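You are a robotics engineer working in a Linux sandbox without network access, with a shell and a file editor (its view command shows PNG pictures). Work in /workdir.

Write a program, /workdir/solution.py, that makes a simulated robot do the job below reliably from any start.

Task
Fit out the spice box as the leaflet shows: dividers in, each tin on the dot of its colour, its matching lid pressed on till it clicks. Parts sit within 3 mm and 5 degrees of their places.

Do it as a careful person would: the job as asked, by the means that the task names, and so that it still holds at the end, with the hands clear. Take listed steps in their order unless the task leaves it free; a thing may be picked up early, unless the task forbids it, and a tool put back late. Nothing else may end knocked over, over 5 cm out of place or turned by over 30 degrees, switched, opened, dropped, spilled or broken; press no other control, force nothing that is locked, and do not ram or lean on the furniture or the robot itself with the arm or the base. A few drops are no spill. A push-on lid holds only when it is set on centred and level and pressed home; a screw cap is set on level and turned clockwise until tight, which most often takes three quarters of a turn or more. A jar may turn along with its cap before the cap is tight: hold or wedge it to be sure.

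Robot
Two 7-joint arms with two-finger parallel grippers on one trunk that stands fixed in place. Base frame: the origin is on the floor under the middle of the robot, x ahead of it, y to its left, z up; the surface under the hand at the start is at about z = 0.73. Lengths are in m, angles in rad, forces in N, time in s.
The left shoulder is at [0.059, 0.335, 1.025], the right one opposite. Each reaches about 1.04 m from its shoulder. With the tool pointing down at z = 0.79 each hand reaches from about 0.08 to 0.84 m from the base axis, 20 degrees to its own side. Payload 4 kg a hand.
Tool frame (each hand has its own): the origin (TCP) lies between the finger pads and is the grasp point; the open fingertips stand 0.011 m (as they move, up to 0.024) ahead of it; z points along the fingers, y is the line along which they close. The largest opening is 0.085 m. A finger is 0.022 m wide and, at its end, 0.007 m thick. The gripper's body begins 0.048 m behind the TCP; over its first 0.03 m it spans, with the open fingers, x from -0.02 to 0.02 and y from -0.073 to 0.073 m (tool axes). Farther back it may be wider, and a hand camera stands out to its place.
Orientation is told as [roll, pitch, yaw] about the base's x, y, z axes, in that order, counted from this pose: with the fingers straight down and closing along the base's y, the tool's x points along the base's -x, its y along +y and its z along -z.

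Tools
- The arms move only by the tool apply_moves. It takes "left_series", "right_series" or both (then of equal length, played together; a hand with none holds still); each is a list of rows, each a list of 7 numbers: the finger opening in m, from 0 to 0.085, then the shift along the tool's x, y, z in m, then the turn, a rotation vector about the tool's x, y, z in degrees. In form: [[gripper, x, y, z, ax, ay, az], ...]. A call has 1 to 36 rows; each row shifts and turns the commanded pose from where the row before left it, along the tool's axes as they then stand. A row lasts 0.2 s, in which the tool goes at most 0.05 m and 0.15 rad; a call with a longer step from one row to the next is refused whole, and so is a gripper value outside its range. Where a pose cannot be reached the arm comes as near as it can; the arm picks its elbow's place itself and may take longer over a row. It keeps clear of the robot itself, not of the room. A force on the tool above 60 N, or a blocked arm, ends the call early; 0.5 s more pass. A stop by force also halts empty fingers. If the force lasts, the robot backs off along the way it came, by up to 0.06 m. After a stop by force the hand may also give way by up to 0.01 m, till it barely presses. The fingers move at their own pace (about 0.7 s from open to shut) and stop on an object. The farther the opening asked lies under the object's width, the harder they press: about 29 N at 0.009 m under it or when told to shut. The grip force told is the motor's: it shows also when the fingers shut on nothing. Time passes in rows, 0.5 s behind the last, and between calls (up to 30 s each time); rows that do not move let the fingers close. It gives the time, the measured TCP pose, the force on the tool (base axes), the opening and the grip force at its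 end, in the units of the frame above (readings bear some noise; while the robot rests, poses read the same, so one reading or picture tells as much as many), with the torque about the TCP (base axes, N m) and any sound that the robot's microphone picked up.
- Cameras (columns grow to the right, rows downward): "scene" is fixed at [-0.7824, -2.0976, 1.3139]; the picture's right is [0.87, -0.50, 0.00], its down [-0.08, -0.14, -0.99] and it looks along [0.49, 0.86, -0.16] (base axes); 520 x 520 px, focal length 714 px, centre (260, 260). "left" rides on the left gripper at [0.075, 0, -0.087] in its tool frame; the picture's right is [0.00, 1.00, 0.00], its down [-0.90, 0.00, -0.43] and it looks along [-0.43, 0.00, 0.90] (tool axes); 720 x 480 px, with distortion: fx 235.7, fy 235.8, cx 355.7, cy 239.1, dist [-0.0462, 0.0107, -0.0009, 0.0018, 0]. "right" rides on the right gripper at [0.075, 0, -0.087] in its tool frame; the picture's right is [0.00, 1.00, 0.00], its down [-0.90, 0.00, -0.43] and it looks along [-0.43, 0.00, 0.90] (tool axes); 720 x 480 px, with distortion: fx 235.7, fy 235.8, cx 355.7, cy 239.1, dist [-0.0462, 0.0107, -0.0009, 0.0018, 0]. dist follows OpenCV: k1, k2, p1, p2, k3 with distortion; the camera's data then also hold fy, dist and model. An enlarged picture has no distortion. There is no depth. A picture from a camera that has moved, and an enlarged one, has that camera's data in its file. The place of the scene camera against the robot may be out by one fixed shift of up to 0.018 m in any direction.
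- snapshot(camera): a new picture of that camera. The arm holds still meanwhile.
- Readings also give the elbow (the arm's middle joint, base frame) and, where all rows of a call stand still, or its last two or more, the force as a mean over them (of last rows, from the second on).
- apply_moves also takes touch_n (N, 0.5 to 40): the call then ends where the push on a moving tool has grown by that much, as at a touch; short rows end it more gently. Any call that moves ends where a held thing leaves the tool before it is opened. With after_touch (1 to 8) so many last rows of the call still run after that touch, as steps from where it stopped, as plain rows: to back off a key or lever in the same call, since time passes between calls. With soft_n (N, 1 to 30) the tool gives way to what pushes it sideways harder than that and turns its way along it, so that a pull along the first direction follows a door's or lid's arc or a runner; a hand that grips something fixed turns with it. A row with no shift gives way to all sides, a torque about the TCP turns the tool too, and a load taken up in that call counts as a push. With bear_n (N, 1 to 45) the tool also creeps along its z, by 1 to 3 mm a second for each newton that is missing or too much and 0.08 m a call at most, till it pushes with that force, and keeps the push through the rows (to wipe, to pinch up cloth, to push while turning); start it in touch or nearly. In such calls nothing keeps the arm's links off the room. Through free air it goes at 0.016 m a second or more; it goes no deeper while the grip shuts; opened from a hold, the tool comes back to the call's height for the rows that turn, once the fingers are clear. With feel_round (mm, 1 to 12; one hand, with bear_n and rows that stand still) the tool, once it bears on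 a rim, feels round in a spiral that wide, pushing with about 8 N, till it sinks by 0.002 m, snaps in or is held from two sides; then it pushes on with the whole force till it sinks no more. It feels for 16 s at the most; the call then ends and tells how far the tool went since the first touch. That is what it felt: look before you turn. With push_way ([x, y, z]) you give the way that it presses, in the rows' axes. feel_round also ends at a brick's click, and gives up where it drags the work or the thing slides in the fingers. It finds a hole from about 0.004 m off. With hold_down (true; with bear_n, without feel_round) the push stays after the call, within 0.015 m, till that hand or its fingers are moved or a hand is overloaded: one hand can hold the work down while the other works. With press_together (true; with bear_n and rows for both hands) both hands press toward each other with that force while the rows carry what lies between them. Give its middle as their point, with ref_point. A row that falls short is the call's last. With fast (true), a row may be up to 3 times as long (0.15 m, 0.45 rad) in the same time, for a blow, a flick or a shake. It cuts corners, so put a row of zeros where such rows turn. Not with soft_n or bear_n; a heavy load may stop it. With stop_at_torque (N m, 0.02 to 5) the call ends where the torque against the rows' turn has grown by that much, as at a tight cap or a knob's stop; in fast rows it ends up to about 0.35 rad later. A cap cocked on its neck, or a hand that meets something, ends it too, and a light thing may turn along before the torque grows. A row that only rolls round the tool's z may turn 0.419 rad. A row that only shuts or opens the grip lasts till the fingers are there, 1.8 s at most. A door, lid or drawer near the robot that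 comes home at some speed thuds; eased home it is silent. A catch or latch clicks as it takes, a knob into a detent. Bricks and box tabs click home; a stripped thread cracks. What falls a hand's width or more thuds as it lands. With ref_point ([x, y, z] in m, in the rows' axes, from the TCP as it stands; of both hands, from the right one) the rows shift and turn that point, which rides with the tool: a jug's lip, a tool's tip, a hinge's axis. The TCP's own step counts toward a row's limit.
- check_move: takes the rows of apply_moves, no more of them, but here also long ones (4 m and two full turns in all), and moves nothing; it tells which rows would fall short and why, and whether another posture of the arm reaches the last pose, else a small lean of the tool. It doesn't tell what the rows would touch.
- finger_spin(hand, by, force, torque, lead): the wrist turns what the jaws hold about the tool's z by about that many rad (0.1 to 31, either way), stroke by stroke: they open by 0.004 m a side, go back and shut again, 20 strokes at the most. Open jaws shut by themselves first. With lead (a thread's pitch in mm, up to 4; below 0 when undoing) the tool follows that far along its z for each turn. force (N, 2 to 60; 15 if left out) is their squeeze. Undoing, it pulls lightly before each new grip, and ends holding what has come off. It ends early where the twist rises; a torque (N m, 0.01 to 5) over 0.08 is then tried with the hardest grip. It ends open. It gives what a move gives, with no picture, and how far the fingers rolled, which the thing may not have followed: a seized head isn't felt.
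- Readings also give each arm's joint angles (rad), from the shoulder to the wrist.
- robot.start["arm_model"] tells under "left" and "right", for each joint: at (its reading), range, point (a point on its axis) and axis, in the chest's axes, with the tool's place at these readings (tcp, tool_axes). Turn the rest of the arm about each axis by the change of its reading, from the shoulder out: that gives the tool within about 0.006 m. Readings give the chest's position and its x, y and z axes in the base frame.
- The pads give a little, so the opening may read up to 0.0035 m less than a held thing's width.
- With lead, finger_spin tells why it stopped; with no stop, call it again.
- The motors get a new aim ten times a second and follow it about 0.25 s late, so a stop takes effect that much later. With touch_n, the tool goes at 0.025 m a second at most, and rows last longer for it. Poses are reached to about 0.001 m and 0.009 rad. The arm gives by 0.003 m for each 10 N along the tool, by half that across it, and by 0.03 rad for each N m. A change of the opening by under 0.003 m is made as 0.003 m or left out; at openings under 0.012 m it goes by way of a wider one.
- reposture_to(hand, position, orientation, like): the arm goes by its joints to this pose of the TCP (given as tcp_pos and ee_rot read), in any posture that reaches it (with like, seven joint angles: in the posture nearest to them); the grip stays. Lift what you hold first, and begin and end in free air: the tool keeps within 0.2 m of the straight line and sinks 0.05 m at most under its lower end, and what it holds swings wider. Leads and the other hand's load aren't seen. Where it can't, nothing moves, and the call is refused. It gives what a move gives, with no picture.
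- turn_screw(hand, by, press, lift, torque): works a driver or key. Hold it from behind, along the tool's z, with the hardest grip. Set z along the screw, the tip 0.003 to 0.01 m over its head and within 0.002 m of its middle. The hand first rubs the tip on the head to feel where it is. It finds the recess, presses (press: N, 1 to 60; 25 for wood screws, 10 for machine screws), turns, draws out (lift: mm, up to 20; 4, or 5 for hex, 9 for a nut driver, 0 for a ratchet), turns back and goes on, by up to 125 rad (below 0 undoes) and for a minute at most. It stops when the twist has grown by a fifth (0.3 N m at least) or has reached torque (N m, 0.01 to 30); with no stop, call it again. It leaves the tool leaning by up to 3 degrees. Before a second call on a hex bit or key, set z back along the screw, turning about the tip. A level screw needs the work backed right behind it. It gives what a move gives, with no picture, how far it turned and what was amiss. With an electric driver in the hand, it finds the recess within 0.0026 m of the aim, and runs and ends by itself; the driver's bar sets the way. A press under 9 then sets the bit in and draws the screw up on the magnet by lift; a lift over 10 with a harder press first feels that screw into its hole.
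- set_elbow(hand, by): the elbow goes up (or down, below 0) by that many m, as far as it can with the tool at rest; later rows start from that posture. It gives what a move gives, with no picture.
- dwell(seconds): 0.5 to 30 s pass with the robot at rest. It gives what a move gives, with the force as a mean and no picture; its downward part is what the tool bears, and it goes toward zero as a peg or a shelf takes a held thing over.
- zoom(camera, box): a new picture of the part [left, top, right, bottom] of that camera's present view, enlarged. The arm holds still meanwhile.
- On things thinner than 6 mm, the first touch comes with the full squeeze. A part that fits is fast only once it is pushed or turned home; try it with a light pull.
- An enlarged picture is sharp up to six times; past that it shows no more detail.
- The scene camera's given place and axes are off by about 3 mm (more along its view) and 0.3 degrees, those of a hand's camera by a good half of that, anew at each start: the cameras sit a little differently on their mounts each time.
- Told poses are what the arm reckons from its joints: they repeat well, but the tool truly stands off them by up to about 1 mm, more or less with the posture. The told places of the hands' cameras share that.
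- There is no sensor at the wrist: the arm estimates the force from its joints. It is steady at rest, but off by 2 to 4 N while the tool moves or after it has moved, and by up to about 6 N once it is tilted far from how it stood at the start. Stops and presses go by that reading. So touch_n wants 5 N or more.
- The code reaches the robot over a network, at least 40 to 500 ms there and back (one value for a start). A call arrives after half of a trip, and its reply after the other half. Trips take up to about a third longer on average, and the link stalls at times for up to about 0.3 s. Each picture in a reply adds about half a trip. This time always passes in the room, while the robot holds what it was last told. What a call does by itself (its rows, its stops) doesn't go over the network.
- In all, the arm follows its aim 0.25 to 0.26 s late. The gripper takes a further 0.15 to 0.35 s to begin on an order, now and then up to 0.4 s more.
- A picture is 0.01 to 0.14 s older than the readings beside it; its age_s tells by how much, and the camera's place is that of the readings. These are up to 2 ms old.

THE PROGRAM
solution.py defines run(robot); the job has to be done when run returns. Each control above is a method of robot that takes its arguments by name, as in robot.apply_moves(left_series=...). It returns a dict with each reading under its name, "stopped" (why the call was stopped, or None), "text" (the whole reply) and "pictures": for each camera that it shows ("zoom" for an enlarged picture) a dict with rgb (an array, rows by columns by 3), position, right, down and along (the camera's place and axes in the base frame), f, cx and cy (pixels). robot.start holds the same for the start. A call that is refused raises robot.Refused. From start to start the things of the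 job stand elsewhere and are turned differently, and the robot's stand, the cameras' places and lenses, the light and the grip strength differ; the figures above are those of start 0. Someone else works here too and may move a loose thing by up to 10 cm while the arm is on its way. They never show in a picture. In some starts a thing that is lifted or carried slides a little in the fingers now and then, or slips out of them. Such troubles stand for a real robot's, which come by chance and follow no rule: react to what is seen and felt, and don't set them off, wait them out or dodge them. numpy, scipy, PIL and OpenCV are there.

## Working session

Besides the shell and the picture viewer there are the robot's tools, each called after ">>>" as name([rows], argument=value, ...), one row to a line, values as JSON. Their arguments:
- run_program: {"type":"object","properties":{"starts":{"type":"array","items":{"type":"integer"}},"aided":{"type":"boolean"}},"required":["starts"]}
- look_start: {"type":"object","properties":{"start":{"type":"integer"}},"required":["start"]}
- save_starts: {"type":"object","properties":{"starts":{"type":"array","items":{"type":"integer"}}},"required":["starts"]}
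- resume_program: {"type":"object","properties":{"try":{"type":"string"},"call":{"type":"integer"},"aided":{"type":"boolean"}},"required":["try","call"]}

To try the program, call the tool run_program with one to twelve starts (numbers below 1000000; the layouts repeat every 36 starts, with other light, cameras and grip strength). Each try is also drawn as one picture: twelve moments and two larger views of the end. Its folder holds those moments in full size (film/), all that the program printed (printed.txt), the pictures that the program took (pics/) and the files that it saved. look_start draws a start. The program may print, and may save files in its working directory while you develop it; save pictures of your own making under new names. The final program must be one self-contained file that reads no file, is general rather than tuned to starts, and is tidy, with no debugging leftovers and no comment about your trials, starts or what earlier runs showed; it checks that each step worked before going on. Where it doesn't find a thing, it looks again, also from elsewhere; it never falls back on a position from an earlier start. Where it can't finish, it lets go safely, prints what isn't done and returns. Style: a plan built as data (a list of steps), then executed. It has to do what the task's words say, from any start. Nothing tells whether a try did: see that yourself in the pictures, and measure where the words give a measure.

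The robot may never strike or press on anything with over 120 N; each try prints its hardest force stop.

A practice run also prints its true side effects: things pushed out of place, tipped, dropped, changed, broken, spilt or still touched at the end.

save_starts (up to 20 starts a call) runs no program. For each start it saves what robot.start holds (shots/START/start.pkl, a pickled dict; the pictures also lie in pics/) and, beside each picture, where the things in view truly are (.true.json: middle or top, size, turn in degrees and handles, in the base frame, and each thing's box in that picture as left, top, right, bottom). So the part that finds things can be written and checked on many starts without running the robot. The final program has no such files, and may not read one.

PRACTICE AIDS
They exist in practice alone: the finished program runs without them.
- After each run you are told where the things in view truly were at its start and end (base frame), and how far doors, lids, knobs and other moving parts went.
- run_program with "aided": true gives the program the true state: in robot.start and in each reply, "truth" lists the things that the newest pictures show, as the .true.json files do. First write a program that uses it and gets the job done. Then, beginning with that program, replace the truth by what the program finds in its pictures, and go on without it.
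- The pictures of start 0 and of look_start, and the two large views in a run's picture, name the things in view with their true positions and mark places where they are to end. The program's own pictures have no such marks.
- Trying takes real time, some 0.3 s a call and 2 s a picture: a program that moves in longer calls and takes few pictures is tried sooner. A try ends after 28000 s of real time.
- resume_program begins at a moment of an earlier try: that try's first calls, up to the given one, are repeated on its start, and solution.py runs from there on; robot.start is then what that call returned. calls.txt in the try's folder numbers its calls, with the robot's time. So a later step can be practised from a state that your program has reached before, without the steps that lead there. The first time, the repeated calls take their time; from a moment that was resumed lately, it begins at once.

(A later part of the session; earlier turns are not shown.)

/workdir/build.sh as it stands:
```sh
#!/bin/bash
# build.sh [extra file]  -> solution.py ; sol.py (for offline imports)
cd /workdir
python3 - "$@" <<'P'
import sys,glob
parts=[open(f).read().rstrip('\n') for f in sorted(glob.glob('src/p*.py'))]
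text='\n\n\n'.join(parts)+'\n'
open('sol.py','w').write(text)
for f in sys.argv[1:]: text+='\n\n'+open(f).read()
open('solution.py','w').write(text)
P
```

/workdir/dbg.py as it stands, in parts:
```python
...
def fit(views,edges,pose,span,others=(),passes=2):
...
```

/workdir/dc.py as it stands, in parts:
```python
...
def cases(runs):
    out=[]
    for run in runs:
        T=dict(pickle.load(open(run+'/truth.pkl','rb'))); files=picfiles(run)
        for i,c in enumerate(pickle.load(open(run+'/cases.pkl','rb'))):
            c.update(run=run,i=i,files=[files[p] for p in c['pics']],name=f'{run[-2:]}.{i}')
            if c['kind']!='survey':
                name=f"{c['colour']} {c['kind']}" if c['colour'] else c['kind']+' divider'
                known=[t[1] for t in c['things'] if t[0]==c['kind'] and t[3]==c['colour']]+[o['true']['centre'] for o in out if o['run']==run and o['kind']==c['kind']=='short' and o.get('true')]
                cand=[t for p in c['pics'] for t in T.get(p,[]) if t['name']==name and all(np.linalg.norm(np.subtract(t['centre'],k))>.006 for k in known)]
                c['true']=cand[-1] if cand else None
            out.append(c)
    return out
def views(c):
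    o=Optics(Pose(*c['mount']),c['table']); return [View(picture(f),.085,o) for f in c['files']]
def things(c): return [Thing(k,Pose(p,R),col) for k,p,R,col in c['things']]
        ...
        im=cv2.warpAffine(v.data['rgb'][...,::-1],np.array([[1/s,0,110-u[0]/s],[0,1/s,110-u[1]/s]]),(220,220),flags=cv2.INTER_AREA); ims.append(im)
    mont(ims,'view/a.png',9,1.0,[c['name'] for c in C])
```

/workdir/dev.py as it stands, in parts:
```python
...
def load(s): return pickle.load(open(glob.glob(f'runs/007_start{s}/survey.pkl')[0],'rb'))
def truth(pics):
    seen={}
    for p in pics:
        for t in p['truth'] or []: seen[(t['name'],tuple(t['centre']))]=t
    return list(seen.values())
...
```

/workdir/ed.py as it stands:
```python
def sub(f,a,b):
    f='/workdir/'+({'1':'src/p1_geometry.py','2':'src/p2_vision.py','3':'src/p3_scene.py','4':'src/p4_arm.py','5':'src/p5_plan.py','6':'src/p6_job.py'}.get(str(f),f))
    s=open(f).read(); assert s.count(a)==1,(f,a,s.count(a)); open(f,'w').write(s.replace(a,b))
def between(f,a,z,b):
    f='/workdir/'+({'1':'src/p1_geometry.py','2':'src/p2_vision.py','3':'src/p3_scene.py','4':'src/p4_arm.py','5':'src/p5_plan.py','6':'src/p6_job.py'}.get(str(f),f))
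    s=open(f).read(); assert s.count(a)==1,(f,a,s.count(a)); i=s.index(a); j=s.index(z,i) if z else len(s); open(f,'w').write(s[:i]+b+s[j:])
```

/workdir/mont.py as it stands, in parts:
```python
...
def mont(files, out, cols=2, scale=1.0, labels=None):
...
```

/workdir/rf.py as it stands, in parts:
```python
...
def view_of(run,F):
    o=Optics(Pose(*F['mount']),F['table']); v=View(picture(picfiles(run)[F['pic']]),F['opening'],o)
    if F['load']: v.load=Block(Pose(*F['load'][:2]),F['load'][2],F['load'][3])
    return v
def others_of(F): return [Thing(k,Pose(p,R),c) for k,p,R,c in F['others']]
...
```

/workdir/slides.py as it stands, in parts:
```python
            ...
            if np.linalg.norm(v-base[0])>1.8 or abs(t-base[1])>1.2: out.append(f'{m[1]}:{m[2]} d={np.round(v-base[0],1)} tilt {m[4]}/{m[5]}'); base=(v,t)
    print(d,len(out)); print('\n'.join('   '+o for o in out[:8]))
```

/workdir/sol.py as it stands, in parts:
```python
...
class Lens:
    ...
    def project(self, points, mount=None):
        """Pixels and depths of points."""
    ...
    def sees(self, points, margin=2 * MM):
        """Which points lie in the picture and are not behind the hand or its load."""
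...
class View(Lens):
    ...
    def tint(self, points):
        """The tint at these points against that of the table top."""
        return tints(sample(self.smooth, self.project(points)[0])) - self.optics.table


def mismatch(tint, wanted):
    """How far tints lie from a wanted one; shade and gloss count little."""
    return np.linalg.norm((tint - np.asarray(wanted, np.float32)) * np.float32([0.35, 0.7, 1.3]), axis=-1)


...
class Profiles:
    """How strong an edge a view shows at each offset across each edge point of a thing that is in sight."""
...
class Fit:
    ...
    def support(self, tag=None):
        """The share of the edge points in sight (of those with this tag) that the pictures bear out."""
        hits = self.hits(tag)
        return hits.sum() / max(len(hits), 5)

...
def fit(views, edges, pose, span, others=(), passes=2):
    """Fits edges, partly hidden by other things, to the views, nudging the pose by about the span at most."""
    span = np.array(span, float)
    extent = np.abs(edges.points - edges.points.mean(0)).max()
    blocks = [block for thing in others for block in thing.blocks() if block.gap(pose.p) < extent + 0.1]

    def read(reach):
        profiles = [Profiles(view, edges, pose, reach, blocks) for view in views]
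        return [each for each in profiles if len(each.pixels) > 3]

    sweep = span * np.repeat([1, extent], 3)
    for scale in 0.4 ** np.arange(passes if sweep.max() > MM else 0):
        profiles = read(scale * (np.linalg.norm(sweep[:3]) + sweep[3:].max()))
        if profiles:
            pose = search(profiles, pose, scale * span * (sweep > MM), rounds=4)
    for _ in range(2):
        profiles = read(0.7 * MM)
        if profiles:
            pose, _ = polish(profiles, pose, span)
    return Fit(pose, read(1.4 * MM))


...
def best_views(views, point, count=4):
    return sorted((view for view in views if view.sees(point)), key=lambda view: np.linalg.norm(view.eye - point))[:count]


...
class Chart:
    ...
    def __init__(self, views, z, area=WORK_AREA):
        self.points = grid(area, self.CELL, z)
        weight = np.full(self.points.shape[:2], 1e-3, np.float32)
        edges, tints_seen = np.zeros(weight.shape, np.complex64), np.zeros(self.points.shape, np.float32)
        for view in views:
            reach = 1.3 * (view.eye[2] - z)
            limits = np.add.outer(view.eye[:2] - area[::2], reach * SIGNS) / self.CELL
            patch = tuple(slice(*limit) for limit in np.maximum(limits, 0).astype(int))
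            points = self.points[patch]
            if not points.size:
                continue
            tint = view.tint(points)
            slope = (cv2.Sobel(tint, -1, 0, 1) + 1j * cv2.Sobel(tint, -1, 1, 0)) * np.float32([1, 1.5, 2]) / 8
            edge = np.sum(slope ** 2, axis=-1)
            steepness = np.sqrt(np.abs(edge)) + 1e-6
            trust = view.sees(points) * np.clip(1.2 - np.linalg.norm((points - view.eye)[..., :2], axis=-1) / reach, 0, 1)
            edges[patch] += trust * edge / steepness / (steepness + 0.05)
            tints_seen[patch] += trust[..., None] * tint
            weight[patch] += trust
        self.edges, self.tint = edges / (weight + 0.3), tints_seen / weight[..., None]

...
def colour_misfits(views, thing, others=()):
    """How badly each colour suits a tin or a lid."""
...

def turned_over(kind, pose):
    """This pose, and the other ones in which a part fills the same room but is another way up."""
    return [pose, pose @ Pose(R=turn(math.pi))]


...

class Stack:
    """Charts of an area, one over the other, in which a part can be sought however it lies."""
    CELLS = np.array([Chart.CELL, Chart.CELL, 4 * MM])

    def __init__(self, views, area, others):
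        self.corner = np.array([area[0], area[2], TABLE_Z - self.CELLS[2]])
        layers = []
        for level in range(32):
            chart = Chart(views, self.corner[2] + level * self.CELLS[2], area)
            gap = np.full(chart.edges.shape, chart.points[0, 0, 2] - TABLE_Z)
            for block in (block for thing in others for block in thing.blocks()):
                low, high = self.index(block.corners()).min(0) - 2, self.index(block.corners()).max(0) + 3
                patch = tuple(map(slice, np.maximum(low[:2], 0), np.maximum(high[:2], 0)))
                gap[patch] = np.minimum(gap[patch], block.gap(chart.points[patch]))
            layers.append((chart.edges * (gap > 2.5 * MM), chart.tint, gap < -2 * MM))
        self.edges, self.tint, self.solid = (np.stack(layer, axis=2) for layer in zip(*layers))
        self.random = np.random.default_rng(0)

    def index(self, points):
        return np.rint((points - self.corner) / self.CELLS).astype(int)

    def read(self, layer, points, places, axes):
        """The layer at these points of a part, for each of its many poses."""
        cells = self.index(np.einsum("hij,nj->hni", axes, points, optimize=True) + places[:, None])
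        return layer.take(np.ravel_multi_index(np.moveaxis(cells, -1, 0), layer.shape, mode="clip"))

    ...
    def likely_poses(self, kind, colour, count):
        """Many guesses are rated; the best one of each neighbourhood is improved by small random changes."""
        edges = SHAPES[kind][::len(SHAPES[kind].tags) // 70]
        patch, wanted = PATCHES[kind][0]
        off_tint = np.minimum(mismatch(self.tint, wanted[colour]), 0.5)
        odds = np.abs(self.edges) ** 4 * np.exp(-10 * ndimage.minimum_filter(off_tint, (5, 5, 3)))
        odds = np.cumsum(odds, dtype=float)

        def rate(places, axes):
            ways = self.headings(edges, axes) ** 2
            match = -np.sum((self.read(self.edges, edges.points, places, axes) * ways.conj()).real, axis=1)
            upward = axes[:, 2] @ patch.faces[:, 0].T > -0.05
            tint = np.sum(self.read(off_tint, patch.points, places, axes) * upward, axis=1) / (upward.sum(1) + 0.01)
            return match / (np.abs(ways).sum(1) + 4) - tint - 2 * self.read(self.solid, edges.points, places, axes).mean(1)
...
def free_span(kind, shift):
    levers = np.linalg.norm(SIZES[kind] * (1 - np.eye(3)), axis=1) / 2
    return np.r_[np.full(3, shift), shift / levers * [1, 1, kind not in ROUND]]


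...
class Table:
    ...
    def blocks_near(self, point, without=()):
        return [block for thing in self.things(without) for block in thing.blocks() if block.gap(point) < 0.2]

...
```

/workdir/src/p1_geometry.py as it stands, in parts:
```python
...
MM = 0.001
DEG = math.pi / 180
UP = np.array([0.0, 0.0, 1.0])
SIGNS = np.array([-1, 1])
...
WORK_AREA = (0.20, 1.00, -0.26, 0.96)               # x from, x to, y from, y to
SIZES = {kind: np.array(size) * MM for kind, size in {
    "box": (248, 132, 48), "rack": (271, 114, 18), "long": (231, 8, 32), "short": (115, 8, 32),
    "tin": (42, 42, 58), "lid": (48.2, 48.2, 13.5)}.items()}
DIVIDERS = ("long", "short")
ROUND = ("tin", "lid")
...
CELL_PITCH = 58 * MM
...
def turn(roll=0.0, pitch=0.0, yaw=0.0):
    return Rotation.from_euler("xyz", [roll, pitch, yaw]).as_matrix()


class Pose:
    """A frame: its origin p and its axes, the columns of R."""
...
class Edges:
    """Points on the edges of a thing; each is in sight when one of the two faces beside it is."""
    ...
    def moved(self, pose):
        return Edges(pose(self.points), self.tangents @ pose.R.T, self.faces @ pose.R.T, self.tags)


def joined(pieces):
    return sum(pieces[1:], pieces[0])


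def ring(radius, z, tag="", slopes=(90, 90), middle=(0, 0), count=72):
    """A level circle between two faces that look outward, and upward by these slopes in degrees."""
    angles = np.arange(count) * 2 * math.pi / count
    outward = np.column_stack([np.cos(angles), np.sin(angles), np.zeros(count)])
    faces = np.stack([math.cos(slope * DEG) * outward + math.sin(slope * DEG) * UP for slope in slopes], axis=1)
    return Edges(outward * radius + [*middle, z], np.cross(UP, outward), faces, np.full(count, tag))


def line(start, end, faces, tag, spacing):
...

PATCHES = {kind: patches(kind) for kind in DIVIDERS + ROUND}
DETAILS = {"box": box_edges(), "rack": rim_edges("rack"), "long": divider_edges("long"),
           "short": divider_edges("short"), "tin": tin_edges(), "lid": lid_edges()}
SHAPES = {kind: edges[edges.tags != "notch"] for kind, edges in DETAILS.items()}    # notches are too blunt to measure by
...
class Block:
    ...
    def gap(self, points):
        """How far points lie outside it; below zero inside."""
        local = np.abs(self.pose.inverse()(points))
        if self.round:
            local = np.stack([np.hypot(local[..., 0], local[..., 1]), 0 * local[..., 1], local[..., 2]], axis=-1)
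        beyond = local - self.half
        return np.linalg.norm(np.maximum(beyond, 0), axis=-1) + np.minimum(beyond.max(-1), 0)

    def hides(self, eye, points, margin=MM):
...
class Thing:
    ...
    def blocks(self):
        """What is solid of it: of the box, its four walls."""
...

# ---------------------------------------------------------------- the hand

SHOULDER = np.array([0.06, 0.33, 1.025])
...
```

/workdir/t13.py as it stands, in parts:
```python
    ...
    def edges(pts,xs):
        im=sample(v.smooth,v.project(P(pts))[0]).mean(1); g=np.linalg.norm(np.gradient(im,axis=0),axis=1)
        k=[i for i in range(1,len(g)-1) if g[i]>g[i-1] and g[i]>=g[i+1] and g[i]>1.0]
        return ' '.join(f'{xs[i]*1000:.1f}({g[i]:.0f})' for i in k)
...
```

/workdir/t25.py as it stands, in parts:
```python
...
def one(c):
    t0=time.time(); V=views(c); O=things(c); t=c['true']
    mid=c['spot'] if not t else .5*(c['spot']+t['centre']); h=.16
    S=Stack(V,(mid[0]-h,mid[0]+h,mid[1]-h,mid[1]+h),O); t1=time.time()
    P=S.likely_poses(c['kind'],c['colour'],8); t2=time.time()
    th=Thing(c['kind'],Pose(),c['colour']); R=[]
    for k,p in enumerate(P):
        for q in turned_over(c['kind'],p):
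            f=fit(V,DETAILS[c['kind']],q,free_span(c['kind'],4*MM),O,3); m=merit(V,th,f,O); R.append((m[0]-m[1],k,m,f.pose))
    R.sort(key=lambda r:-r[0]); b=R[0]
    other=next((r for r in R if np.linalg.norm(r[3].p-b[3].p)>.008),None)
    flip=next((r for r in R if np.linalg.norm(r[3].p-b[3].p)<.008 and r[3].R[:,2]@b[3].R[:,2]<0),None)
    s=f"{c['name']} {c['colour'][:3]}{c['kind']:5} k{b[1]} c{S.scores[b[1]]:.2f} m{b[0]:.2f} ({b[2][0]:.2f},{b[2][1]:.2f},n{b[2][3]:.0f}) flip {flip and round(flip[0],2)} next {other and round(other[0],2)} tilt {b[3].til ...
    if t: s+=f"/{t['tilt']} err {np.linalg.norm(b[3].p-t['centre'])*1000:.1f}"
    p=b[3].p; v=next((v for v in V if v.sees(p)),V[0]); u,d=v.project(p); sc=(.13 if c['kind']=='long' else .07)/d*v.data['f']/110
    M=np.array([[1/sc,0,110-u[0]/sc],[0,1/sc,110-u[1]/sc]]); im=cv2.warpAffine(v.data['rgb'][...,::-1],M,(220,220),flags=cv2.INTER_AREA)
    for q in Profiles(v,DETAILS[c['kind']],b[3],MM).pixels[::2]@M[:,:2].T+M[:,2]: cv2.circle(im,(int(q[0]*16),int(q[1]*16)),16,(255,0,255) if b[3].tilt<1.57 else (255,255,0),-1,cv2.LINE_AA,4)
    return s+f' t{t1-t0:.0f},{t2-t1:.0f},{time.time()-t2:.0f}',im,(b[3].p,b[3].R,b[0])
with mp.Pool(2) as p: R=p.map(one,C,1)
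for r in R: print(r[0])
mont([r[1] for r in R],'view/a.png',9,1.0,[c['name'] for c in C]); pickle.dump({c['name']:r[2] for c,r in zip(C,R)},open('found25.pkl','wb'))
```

```bash
cd /workdir && python3 - <<'E'
from ed import *
between(3,'def turned_over(kind, pose):','class Stack:','''def in_sight(view, patch, others):
    """Which points of a face of a part the view shows well."""
    rays = view.eye - patch.points
    shown = (np.sum(patch.faces[:, 0] * rays, 1) > 0.3 * np.linalg.norm(rays, axis=1)) & view.sees(patch.points)
    for block in blocks_near(others, patch.points.mean(0), 0.2):
        shown &= ~block.hides(view.eye, patch.points)
    return shown


def hollowness(found):
    """How clearly the fit of a lid shows its open side: an inner edge, with the rim lighter than what it encloses."""
    steps = []
    for each in found.profiles:
        inner = each.edges[each.edges.tags == "inside"].points
        rim, within = (each.view.tint(found.pose(inner * [share, share, 1]))[:, 0] for share in (1.07, 0.87))
        steps += list(rim - within)
    return np.clip(found.support("inside") + np.median(steps) - 0.33, -0.2, 0.2) if len(steps) > 15 else 0.0


def merit(thing, found, others):
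    """How well the edges of a fit, and the tints between them, bear out that the part lies so, and that way up."""
    off_tints = [[0.6]]
    for (patch, wanted), each in itertools.product(PATCHES[thing.kind], found.profiles):
        patch = patch.moved(found.pose)
        off_tints.append(mismatch(each.view.tint(patch.points), wanted[thing.colour])[in_sight(each.view, patch, others)])
    hits = np.concatenate([found.hits(tag) for tag in ("top", "foot", "end", "seam", "label")])
    side = hollowness(found) if thing.kind == "lid" else 0.3 * (found.support("notch") - 0.6) * (thing.kind in DIVIDERS)
    return hits.sum() / (len(hits) + 15 * len(found.profiles) + 1) - np.minimum(np.concatenate(off_tints), 0.6).mean() + side


def either_way_up(views, thing, span, others):
    """The merit and the fit of a part at about its pose or turned over in the same room, whichever is better."""
    fits = [fit(views, DETAILS[thing.kind], thing.pose @ Pose(R=turn(roll)), span, others, passes=3) for roll in (0, math.pi)]
    return max(((merit(thing, found, others), found) for found in fits), key=lambda pair: pair[0])


''')
sub(1,'''# ---------------------------------------------------------------- the hand
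''','''def blocks_near(things, point, distance):
    return [block for thing in things for block in thing.blocks() if block.gap(point) < distance]


# ---------------------------------------------------------------- the hand
''')
sub(2,'''    blocks = [block for thing in others for block in thing.blocks() if block.gap(pose.p) < extent + 0.1]
''','''    blocks = blocks_near(others, pose.p, extent + 0.1)
''')
sub(3,'''        self.edges, self.tint = edges / (weight + 0.3), tints_seen / weight[..., None]''','''        self.edges, self.tint, self.weight = edges / (weight + 0.3), tints_seen / weight[..., None], weight''')
sub(3,'''layers.append((chart.edges * (gap > 2.5 * MM), chart.tint, gap < -2 * MM))''','''trust = np.clip(chart.weight - 0.7, 0, 1) * (gap > 2.5 * MM)            # one view alone tells no height
            layers.append((chart.edges * trust, chart.tint, gap < -2 * MM))''')
s=open('t25.py').read()
a=s.index('    th=Thing'); b=s.index('    if t: s+=')
s=s[:a]+'''    R=[]
    for k,p in enumerate(P):
        m,f=either_way_up(V,Thing(c['kind'],p,c['colour']),free_span(c['kind'],4*MM),O); R.append((m,k,f,f.pose))
    R.sort(key=lambda r:-r[0]); b=R[0]
    other=next((r for r in R if np.linalg.norm(r[3].p-b[3].p)>.008),None)
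    s=f"{c['name']} {c['colour'][:3]}{c['kind']} k{b[1]} c{S.scores[b[1]]:.2f} m{b[0]:.2f} nx {other and round(other[0],2)} tilt {b[3].tilt/DEG:.0f}"
'''+s[b:]
s=s.replace("s+f' t{t1-t0:.0f},{t2-t1:.0f},{time.time()-t2:.0f}'","s").replace("for r in R: print(r[0])","print('\\n'.join(' | '.join(r[0] for r in R[i:i+2]) for i in range(0,len(R),2)))")
open('t25.py','w').write(s)
E
./build.sh dbg.py; python3 t25.py; cat > t27.py <<'E'
from rf import *
import multiprocessing as mp
def one(a):
    run,F=a; v=view_of(run,F); O=others_of(F); P=Pose(*F['out']); kind=F['kind']
    col=''
    if kind in ROUND: m=colour_misfits([v],Thing(kind,P),O); col=min(m,key=m.get)
    th=Thing(kind,P,col)
    fs=[fit([v],DETAILS[kind],P@Pose(R=turn(r)),F['span'],O,3) for r in (0,math.pi)]
    return kind,col,run[5:],F['pic'],[merit(th,f,O) for f in fs]
J=[(run,F) for run in ['runs/024_start5','runs/024_start11','runs/025_start12','runs/024_start18','runs/025_start10'] for F in fits(run) if F['who']=='locate' and F['kind']!='box' and F['span'].max()>0]
with mp.Pool(2) as p: R=p.map(one,J)
for k in ('long','short','tin','lid'):
    A=np.array([r[4] for r in R if r[0]==k]); print(k,len(A),'merit',np.percentile(A[:,0],[0,5,50]),'margin',np.percentile(A[:,0]-A[:,1],[0,5,50]))
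for r in R:
    if r[4][0]-r[4][1]<.06: print(*r[:4],np.array(r[4]))
E
python3 t27.py
```

```text
10.0 redtin k4 c0.07 m0.34 nx 0.25 tilt 174/90 err 211.7 | 10.1 purtin k4 c0.28 m0.52 nx 0.26 tilt 45/48 err 2.8
10.2 whitin k2 c0.34 m0.54 nx 0.23 tilt 178/180 err 1.2 | 10.3 blatin k1 c0.19 m0.28 nx 0.02 tilt 48/180 err 245.1
10.4 oratin k7 c0.03 m0.28 nx 0.15 tilt 47/90 err 155.4 | 10.5 purlid k1 c0.49 m0.61 nx None tilt 28
10.6 whilid k1 c0.54 m0.70 nx 0.4 tilt 1 | 10.7 blalid k3 c0.40 m0.62 nx None tilt 2
12.0 yellid k0 c0.52 m0.79 nx None tilt 177/180 err 1.2 | 12.1 redlid k4 c0.18 m0.65 nx 0.42 tilt 90/90 err 0.3
12.2 purlid k3 c0.30 m0.65 nx None tilt 3 | 12.3 whilid k1 c0.53 m0.92 nx None tilt 174
12.4 blalid k5 c0.35 m0.38 nx 0.28 tilt 174 | 12.5 oralid k2 c0.13 m0.71 nx 0.39 tilt 168
23.0 long k6 c0.33 m0.66 nx 0.22 tilt 50/50 err 2.3 | 23.1 short k1 c0.55 m0.71 nx 0.39 tilt 90/90 err 1.8
23.2 short k7 c0.39 m0.72 nx None tilt 90/90 err 2.5 | 23.3 short k0 c0.48 m0.79 nx 0.68 tilt 89/90 err 2.3
23.4 blutin k1 c0.34 m0.60 nx 0.17 tilt 91/90 err 2.3 | 23.5 gretin k0 c0.47 m0.62 nx 0.35 tilt 90/90 err 3.1
23.6 yeltin k4 c0.36 m0.67 nx 0.28 tilt 72/72 err 2.4 | 23.7 purlid k0 c0.53 m0.70 nx None tilt 177
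23.8 whilid k6 c0.34 m0.64 nx 0.32 tilt 1 | 23.9 blalid k0 c0.60 m0.85 nx None tilt 178
27.0 long k5 c0.37 m0.69 nx 0.54 tilt 9/8 err 0.9 | 27.1 short k5 c0.48 m0.57 nx 0.56 tilt 178/90 err 60.8
27.2 short k3 c0.47 m0.67 nx 0.66 tilt 5/5 err 0.9 | 27.3 blutin k1 c0.31 m0.51 nx 0.05 tilt 90/90 err 1.5
27.4 gretin k0 c0.42 m0.64 nx 0.19 tilt 89/90 err 1.5 | 27.5 yeltin k3 c0.39 m0.59 nx 0.32 tilt 89/90 err 1.2
27.6 purlid k2 c0.45 m0.63 nx None tilt 179 | 27.7 whilid k1 c0.45 m0.73 nx None tilt 145
27.8 blalid k0 c0.51 m0.67 nx 0.4 tilt 19 | 27.9 oralid k3 c0.39 m0.56 nx None tilt 1
28.0 long k1 c0.38 m0.69 nx 0.35 tilt 1/0 err 1.1 | 28.1 short k2 c0.44 m0.66 nx 0.25 tilt 82/83 err 1.1
28.2 short k6 c0.40 m0.67 nx 0.47 tilt 82/22 err 69.5 | 28.3 blutin k0 c0.38 m0.60 nx 0.01 tilt 90/90 err 1.2
28.4 gretin k1 c0.44 m0.68 nx 0.29 tilt 92/90 err 1.0 | 28.5 yeltin k3 c0.41 m0.64 nx 0.15 tilt 91/90 err 1.0
28.6 purlid k1 c0.53 m0.75 nx None tilt 178 | 28.7 whilid k2 c0.44 m0.61 nx 0.39 tilt 22
28.8 blalid k1 c0.53 m0.73 nx 0.41 tilt 163 | 28.9 oralid k3 c0.49 m0.59 nx None tilt 28
t9.0 redtin k1 c0.30 m0.58 nx None tilt 1/0 err 1.0 | t9.1 purtin k0 c0.35 m0.28 nx 0.27 tilt 76/55 err 13.7
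t9.2 whitin k1 c0.38 m0.20 nx 0.18 tilt 103/90 err 265.9 | t9.3 oratin k1 c0.38 m0.66 nx 0.36 tilt 92/90 err 0.6
t9.4 purlid k4 c0.23 m0.52 nx None tilt 2 | t9.5 whilid k2 c0.40 m0.77 nx 0.21 tilt 178
t9.6 oralid k5 c0.23 m0.26 nx None tilt 135
long 19 merit [0.49 0.58 0.7 ] margin [-0.11 -0.08  0.06]
short 53 merit [0.37 0.41 0.48] margin [-0.18 -0.18 -0.11]
tin 156 merit [-0.05  0.47  0.67] margin [-0.02  0.05  0.29]
lid 109 merit [0.15 0.49 0.65] margin [0.12 0.17 0.22]
long  024_start5 21 [0.71 0.82]
long  024_start5 22 [0.61 0.57]
short  024_start5 27 [0.49 0.63]
short  024_start5 28 [0.43 0.61]
short  024_start5 32 [0.49 0.54]
short  024_start5 33 [0.5  0.63]
short  024_start5 34 [0.45 0.61]
short  024_start5 38 [0.48 0.53]
short  024_start5 39 [0.48 0.59]
short  024_start5 40 [0.47 0.63]
short  024_start5 44 [0.45 0.51]
tin red 024_start5 81 [0.54 0.48]
tin purple 024_start5 87 [0.57 0.51]
long  024_start11 21 [0.83 0.86]
long  024_start11 22 [0.69 0.64]
short  024_start11 27 [0.52 0.63]
short  024_start11 28 [0.49 0.63]
short  024_start11 32 [0.51 0.57]
short  024_start11 33 [0.51 0.62]
short  024_start11 34 [0.48 0.61]
short  024_start11 38 [0.42 0.45]
short  024_start11 41 [0.51 0.6 ]
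short  024_start11 42 [0.44 0.6 ]
short  024_start11 46 [0.5  0.53]
tin red 024_start11 83 [0.51 0.51]
tin purple 024_start11 89 [0.53 0.51]
tin black 024_start11 101 [0.61 0.61]
tin orange 024_start11 110 [0.48 0.5 ]
long  025_start12 21 [0.78 0.85]
long  025_start12 26 [0.72 0.68]
short  025_start12 27 [0.5  0.63]
short  025_start12 28 [0.48 0.66]
short  025_start12 32 [0.47 0.52]
short  025_start12 33 [0.47 0.46]
short  025_start12 34 [0.48 0.66]
short  025_start12 38 [0.48 0.6 ]
short  025_start12 39 [0.47 0.63]
short  025_start12 43 [0.49 0.53]
short  025_start12 44 [0.51 0.62]
short  025_start12 45 [0.48 0.6 ]
short  025_start12 49 [0.46 0.59]
short  025_start12 50 [0.45 0.62]
short  025_start12 54 [0.43 0.49]
tin green 025_start12 62 [0.55 0.53]
tin orange 025_start12 131 [0.49 0.47]
short  024_start18 49 [0.41 0.54]
short  024_start18 50 [0.45 0.61]
short  024_start18 54 [0.45 0.5 ]
short  024_start18 55 [0.48 0.65]
short  024_start18 56 [0.45 0.63]
short  024_start18 60 [0.37 0.42]
short  024_start18 61 [0.5  0.65]
short  024_start18 62 [0.48 0.6 ]
short  024_start18 66 [0.5  0.64]
short  024_start18 67 [0.48 0.65]
short  024_start18 71 [0.48 0.53]
long  025_start10 21 [0.79 0.78]
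long  025_start10 22 [0.69 0.66]
long  025_start10 26 [0.6  0.66]
short  025_start10 27 [0.46 0.57]
short  025_start10 28 [0.41 0.58]
short  025_start10 32 [0.51 0.53]
short  025_start10 33 [0.5  0.62]
short  025_start10 34 [0.46 0.64]
short  025_start10 38 [0.48 0.51]
short  025_start10 39 [0.49 0.49]
short  025_start10 40 [0.37 0.38]
short  025_start10 44 [0.48 0.48]
tin white 025_start10 56 [0.53 0.5 ]
tin red 025_start10 64 [0.52 0.5 ]
```

```bash
cd /workdir && cat > t28.py <<'E'
from dc import *
F25=pickle.load(open('found25.pkl','rb'))
def rec(kind):
    x,y,z=SIZES[kind]/2; s=1 if kind=='long' else -1
    P=[];N=[]
    for c in (np.array([-1,0,1]) if kind=='long' else [0]):
        for dx in (-2*MM,0,2*MM):
            P+=[(c*CELL_PITCH+dx,0,s*z)];N+=[(0,0,s)]
            for w in SIGNS: P+=[(c*CELL_PITCH+dx,w*y,s*z*.4)];N+=[(0,w,0)]
    P=np.array(P);N=np.array(N,float)
    return Edges(P,N,np.stack([N,N],1),np.full(len(P),''))
def cue(V,kind,pose,O):
    E=rec(kind).moved(pose); D=[]
    for v in V:
        s=in_sight(v,E,O); a=v.tint(E.points)
        b=np.minimum(*[np.linalg.norm(v.tint(E.points+d*pose.R[:,0])-a,axis=1) for d in (-11*MM,11*MM)])
        D+=list(b[s])
    return f'{len(D):3} {np.mean(D):.2f}' if D else '  -     '
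for c in cases(sorted(glob.glob('runs/025_*'))):
    if c['kind'] in DIVIDERS:
        p,R,m=F25[c['name']]; V=views(c); O=things(c); print(c['name'],c['kind'],round(Pose(p,R).tilt/DEG),*[cue(V,c['kind'],Pose(p,R@turn(r)),O) for r in (0,math.pi)],end=' || ')
        for t in O:
            if t.kind in DIVIDERS and sum(v.sees(t.pose.p) for v in V)>1: print(t.kind[0],*[cue(V,t.kind,t.pose@Pose(R=turn(r)),[o for o in O if o is not t]) for r in (0,math.pi)],end=' | ')
        print()
A={}
for run in ['runs/024_start5','runs/024_start11','runs/025_start12','runs/024_start18','runs/025_start10']:
  for F in fits(run):
    if F['who']=='locate' and F['kind'] in DIVIDERS and Pose(*F['out']).tilt<.5:
        A.setdefault(F['kind'],[]).append([cue([view_of(run,F)],F['kind'],Pose(*F['out'])@Pose(R=turn(r)),others_of(F))[-4:].strip() or 'nan' for r in (0,math.pi)])
for k,a in A.items(): a=np.array(a,float); print(k,len(a),np.isnan(a).sum(0),np.nanpercentile(a,[0,10,50,90,100],axis=0).T)
E
python3 t28.py
```

```text
23.0 long 50  54 1.09  27 0.03 || s   3 0.37   9 0.01 | s   3 0.62  12 0.02 | 
23.1 short 90   9 0.97  12 0.04 || 
23.2 short 90   9 1.10   9 0.01 || s   3 0.42  12 0.01 | 
23.3 short 89   9 0.99  12 0.03 || 
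27.0 long 9  36 0.61   9 0.02 || s   6 0.44  12 0.02 | s   6 0.75  12 0.02 | 
27.1 short 178   9 0.01   -      || s   3 1.13  15 0.02 | s   -        9 0.01 | 
27.2 short 5   -        9 0.02 || s   6 0.80  15 0.01 | 
28.0 long 1  33 1.14   -      || s   6 0.46  15 0.01 | s   3 0.61  12 0.02 | 
28.1 short 82   9 0.80  12 0.02 || s   6 0.44   9 0.01 | 
28.2 short 82  12 1.23   9 0.01 || 
long 15 [ 0 15] [[0.42 0.44 0.53 0.86 0.98]
 [ nan  nan  nan  nan  nan]]
short 51 [51  0] [[ nan  nan  nan  nan  nan]
 [0.   0.01 0.02 0.07 0.1 ]]
numpy/lib/_nanfunctions_impl.py:1617: RuntimeWarning: All-NaN slice encountered
  return fnb._ureduce(a,
```

```bash
cd /workdir && python3 - <<'E'
from ed import *
sub(1,'''PATCHES = {kind''','''def recesses(kind):
    """Points over the hollow of a lid or in the notches of a divider, and points on what is solid beside them."""
    x, y, z = SIZES[kind] / 2
    if kind == "lid":
        hollow, rim = (ring(x - inset * MM, -z, "", (-90, -90), count=24) for inset in (5.6, 1.4))
        return hollow, [rim.points]
    z, notches = (z, (-1, 0, 1)) if kind == "long" else (-z, (0,))
    faces = [(0, z, UP * np.sign(z))] + [(way * y, 0.4 * z, (0, way, 0)) for way in SIGNS]
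    hollow = joined([line((at - 3.5 * MM, a, b), (at + 3.5 * MM, a, b), [normal] * 2, "", 3 * MM)
                     for at in np.multiply(notches, CELL_PITCH) for a, b, normal in faces])
    return hollow, [hollow.points + [way * 11 * MM, 0, 0] for way in SIGNS]


RECESSES = {kind: recesses(kind) for kind in ("lid", *DIVIDERS)}
PATCHES = {kind''')
between(3,'def hollowness(found):','def merit(','''def hollowness(kind, found, others):
    """Above zero if a fit shows the hollow of a lid, or the notches of a divider, where they should be."""
    if kind not in RECESSES:
        return 0.0
    hollow, sides = RECESSES[kind]
    hollow, contrasts = hollow.moved(found.pose), []
    for view in (each.view for each in found.profiles):
        steps = [np.linalg.norm(view.tint(found.pose(side)) - view.tint(hollow.points), axis=1) for side in sides]
        contrasts += list(np.min(steps, axis=0)[in_sight(view, hollow, others)])
    return np.clip(np.median(contrasts) + found.support("inside") - 0.27, -0.2, 0.1) if len(contrasts) > 2 else 0.0


''')
sub(3,'''    side = hollowness(found) if thing.kind == "lid" else 0.3 * (found.support("notch") - 0.6) * (thing.kind in DIVIDERS)
    return hits.sum() / (len(hits) + 15 * len(found.profiles) + 1) - np.minimum(np.concatenate(off_tints), 0.6).mean() + side
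''','''    support = hits.sum() / (len(hits) + 15 * len(found.profiles) + 1)
    return support - np.minimum(np.concatenate(off_tints), 0.6).mean() + hollowness(thing.kind, found, others)
''')
sub(3,'fits = [fit(views, DETAILS[thing.kind], thing.pose @ Pose(R=turn(roll))','fits = [fit(views, SHAPES[thing.kind], thing.pose @ Pose(R=turn(roll))')
E
./build.sh dbg.py; cat > t29.py <<'E'
from dc import *
import time,multiprocessing as mp
ALL=cases(sorted(glob.glob('runs/025_*'))); F25=pickle.load(open('found25.pkl','rb'))
def one(s):
    t0=time.time(); V=views(s); O=things(s); S=Stack(V,WORK_AREA,O); out=[f"{s['name']} stack {time.time()-t0:.0f}s"]; ims=[]
    T=[t for p,tt in pickle.load(open(s['run']+'/truth.pkl','rb')) if p>=s['pics'][0] for t in tt]
    for c in [c for c in ALL if c['run']==s['run'] and c is not s]:
        t0=time.time(); P=S.likely_poses(c['kind'],c['colour'],12); R=[]
        name=f"{c['colour']} {c['kind']}" if c['colour'] else c['kind']+' divider'
        ref=[t['centre'] for t in T if t['name']==name] or [F25[c['name']][0]]
        for k,p in enumerate(P):
            m,f=either_way_up(best_views(V,p.p,5),Thing(c['kind'],p,c['colour']),free_span(c['kind'],4*MM),O); R.append((m,k,f.pose,np.linalg.norm(np.subtract(ref,f.pose.p),axis=1).min()))
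        R.sort(key=lambda r:-r[0]); b=R[0]; good=next((i for i,r in enumerate(R) if r[3]<.012),None)
        other=next((r[0] for r in R if np.linalg.norm(r[2].p-b[2].p)>.03),0)
        out.append(f"{c['name']} {c['colour'][:3]}{c['kind']} k{b[1]} m{b[0]:.2f} nx{other:.2f} err{b[3]*1000:.0f} rank {good}")
        p=b[2].p; v=(best_views(V,p)+V)[0]; u,d=v.project(p); sc=(.13 if c['kind']=='long' else .07)/d*v.data['f']/80
        M=np.array([[1/sc,0,80-u[0]/sc],[0,1/sc,80-u[1]/sc]]); im=cv2.warpAffine(v.data['rgb'][...,::-1],M,(160,160),flags=cv2.INTER_AREA)
        for q in Profiles(v,DETAILS[c['kind']],b[2],MM).pixels[::3]@M[:,:2].T+M[:,2]: cv2.circle(im,(int(q[0]*16),int(q[1]*16)),14,(255,0,255) if b[2].tilt<1.57 else (255,255,0),-1,cv2.LINE_AA,4)
        ims.append((im,c['name']))
    return out,ims
with mp.Pool(2) as p: R=p.map(one,[c for c in ALL if c['kind']=='survey'],1)
for o,_ in R: print(' | '.join(o))
I=sum([r[1] for r in R],[]); mont([i[0] for i in I],'view/a.png',11,1.0,[i[1] for i in I])
E
time python3 t29.py
```

```text
multiprocessing.pool.RemoteTraceback: 
"""
Traceback (most recent call last):
  File "/workdir/t29.py", line 8, in one
    t0=time.time(); P=S.likely_poses(c['kind'],c['colour'],12); R=[]
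                                               ~^^^^^^^^^^
KeyError: 'colour'
"""

The above exception was the direct cause of the following exception:

Traceback (most recent call last):
  File "/workdir/t29.py", line 21, in <module>
    with mp.Pool(2) as p: R=p.map(one,[c for c in ALL if c['kind']=='survey'],1)
                            ~~~~~^^^^^^^^^^^^^^^^^^^^^^^^^^^^^^^^^^^^^^^^^^^^^^^
KeyError: 'colour'

real	4m29.816s
user	8m41.044s
sys	0m8.459s
```

View /workdir/view/a.png

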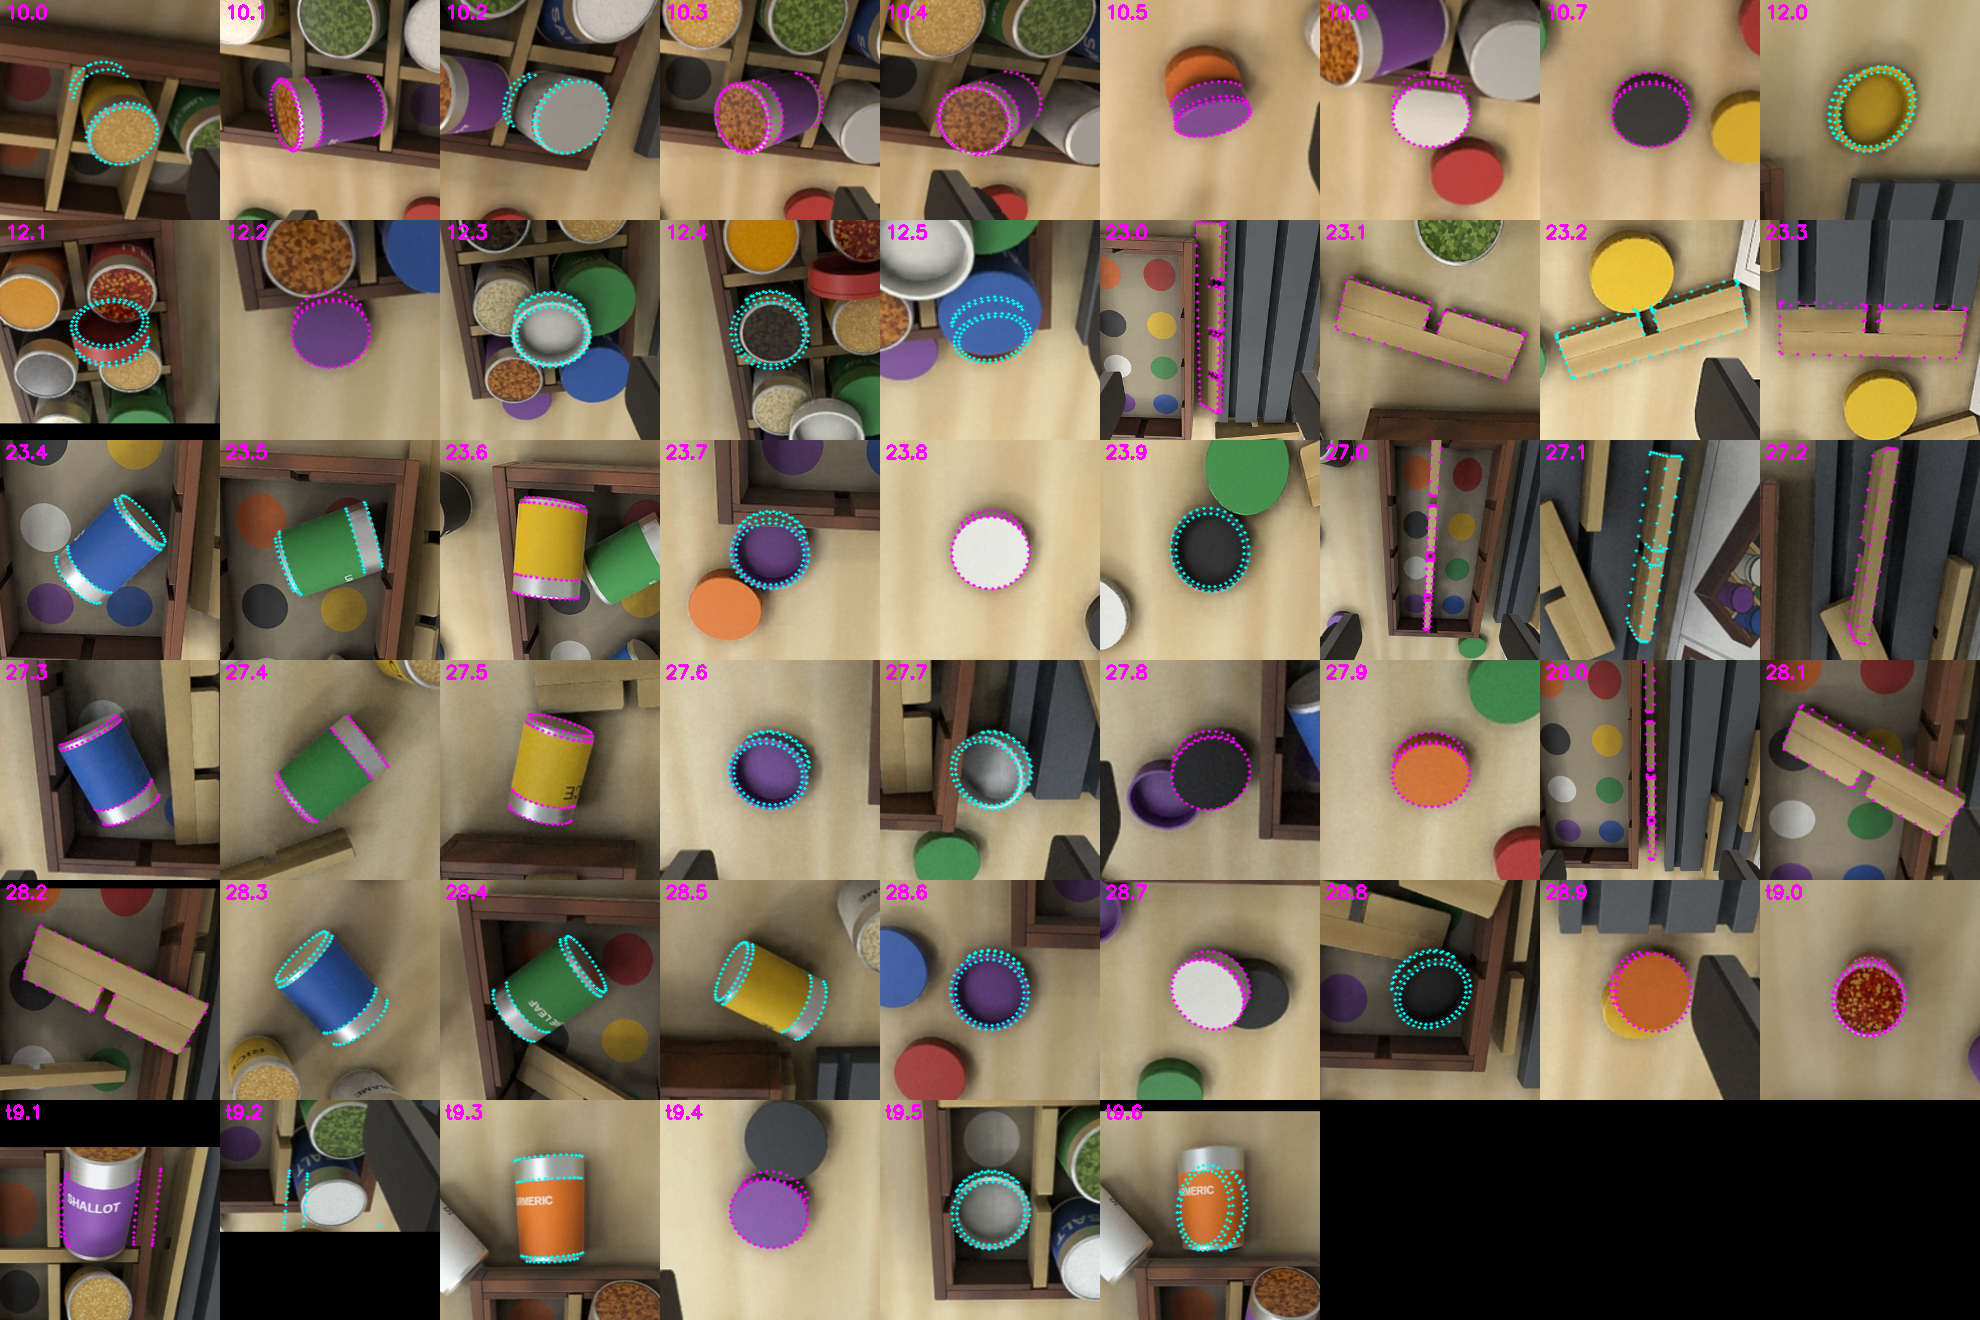

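```bash
cd /workdir && python3 - <<'E'
from ed import *
sub(3,'''        edges = SHAPES[kind][::len(SHAPES[kind].tags) // 70]
''','''        edges = SHAPES[kind][::len(SHAPES[kind].tags) // 70]
        if kind == "tin":
            edges += TIN_FLANKS
''')
sub(1,'''RECESSES = {kind''','''TIN_FLANKS = joined([line((x, 0, -0.028), (x, 0, 0.028), [(0, 1, 0), (0, -1, 0)], "", 5 * MM) for x in 0.0217 * SIGNS])
RECESSES = {kind''')
E
./build.sh dbg.py; sed -i "s/c\['run'\]==s\['run'\] and c is not s/c['run']==s['run'] and c['kind']!='survey'/" t29.py; time python3 t29.py
```

```text
10.8 stack 25s | 10.0 redtin k4 m0.58 nx0.35 err1 rank 0 | 10.1 purtin k1 m0.56 nx0.35 err1 rank 0 | 10.2 whitin k9 m0.44 nx0.33 err1 rank 0 | 10.3 blatin k3 m0.47 nx0.45 err1 rank 0 | 10.4 oratin k2 m0.55 nx0.00 err1 rank 0 | 10.5 purlid k9 m0.61 nx0.00 err1 rank 0 | 10.6 whilid k3 m0.69 nx0.47 err0 rank 0 | 10.7 blalid k1 m0.58 nx0.16 err0 rank 0
12.6 stack 25s | 12.0 yellid k5 m0.52 nx0.00 err1 rank 0 | 12.1 redlid k0 m0.39 nx0.16 err2 rank 0 | 12.2 purlid k3 m0.61 nx0.10 err1 rank 0 | 12.3 whilid k2 m0.76 nx0.38 err1 rank 0 | 12.4 blalid k0 m0.23 nx0.20 err249 rank None | 12.5 oralid k1 m0.54 nx0.23 err1 rank 0
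23.10 stack 25s | 23.0 long k3 m0.04 nx-0.10 err732 rank None | 23.1 short k0 m0.75 nx0.74 err2 rank 0 | 23.2 short k9 m0.75 nx0.74 err2 rank 0 | 23.3 short k1 m0.74 nx0.73 err2 rank 0 | 23.4 blutin k0 m0.59 nx0.00 err2 rank 0 | 23.5 gretin k1 m0.60 nx0.00 err3 rank 0 | 23.6 yeltin k3 m0.67 nx0.00 err2 rank 0 | 23.7 purlid k6 m0.66 nx0.27 err1 rank 0 | 23.8 whilid k1 m0.71 nx0.41 err1 rank 0 | 23.9 blalid k1 m0.78 nx0.26 err1 rank 0
27.10 stack 25s | 27.0 long k1 m0.77 nx0.11 err1 rank 0 | 27.1 short k0 m0.62 nx0.61 err1 rank 0 | 27.2 short k8 m0.61 nx0.61 err1 rank 0 | 27.3 blutin k5 m0.55 nx0.00 err1 rank 0 | 27.4 gretin k1 m0.65 nx0.00 err2 rank 0 | 27.5 yeltin k2 m0.55 nx0.00 err1 rank 0 | 27.6 purlid k0 m0.57 nx0.24 err1 rank 0 | 27.7 whilid k11 m0.49 nx0.43 err201 rank None | 27.8 blalid k1 m0.72 nx0.29 err1 rank 0 | 27.9 oralid k0 m0.59 nx0.23 err0 rank 0
28.10 stack 24s | 28.0 long k0 m0.42 nx0.01 err6 rank 0 | 28.1 short k3 m0.65 nx0.64 err1 rank 0 | 28.2 short k1 m0.65 nx0.63 err1 rank 0 | 28.3 blutin k0 m0.49 nx0.00 err1 rank 0 | 28.4 gretin k2 m0.58 nx0.00 err1 rank 0 | 28.5 yeltin k1 m0.55 nx0.16 err2 rank 0 | 28.6 purlid k8 m0.64 nx0.24 err1 rank 0 | 28.7 whilid k0 m0.68 nx0.44 err44 rank None | 28.8 blalid k10 m0.22 nx0.19 err153 rank None | 28.9 oralid k11 m0.70 nx0.00 err0 rank 0
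t9.7 stack 23s | t9.0 redtin k5 m0.43 nx0.08 err1 rank 0 | t9.1 purtin k5 m0.55 nx0.23 err2 rank 0 | t9.2 whitin k1 m0.50 nx0.19 err3 rank 0 | t9.3 oratin k11 m0.57 nx0.07 err1 rank 0 | t9.4 purlid k2 m0.62 nx0.17 err1 rank 0 | t9.5 whilid k7 m0.40 nx0.33 err319 rank None | t9.6 oralid k7 m0.46 nx0.30 err224 rank 2
real	4m34.138s
user	8m48.322s
sys	0m7.157s
```

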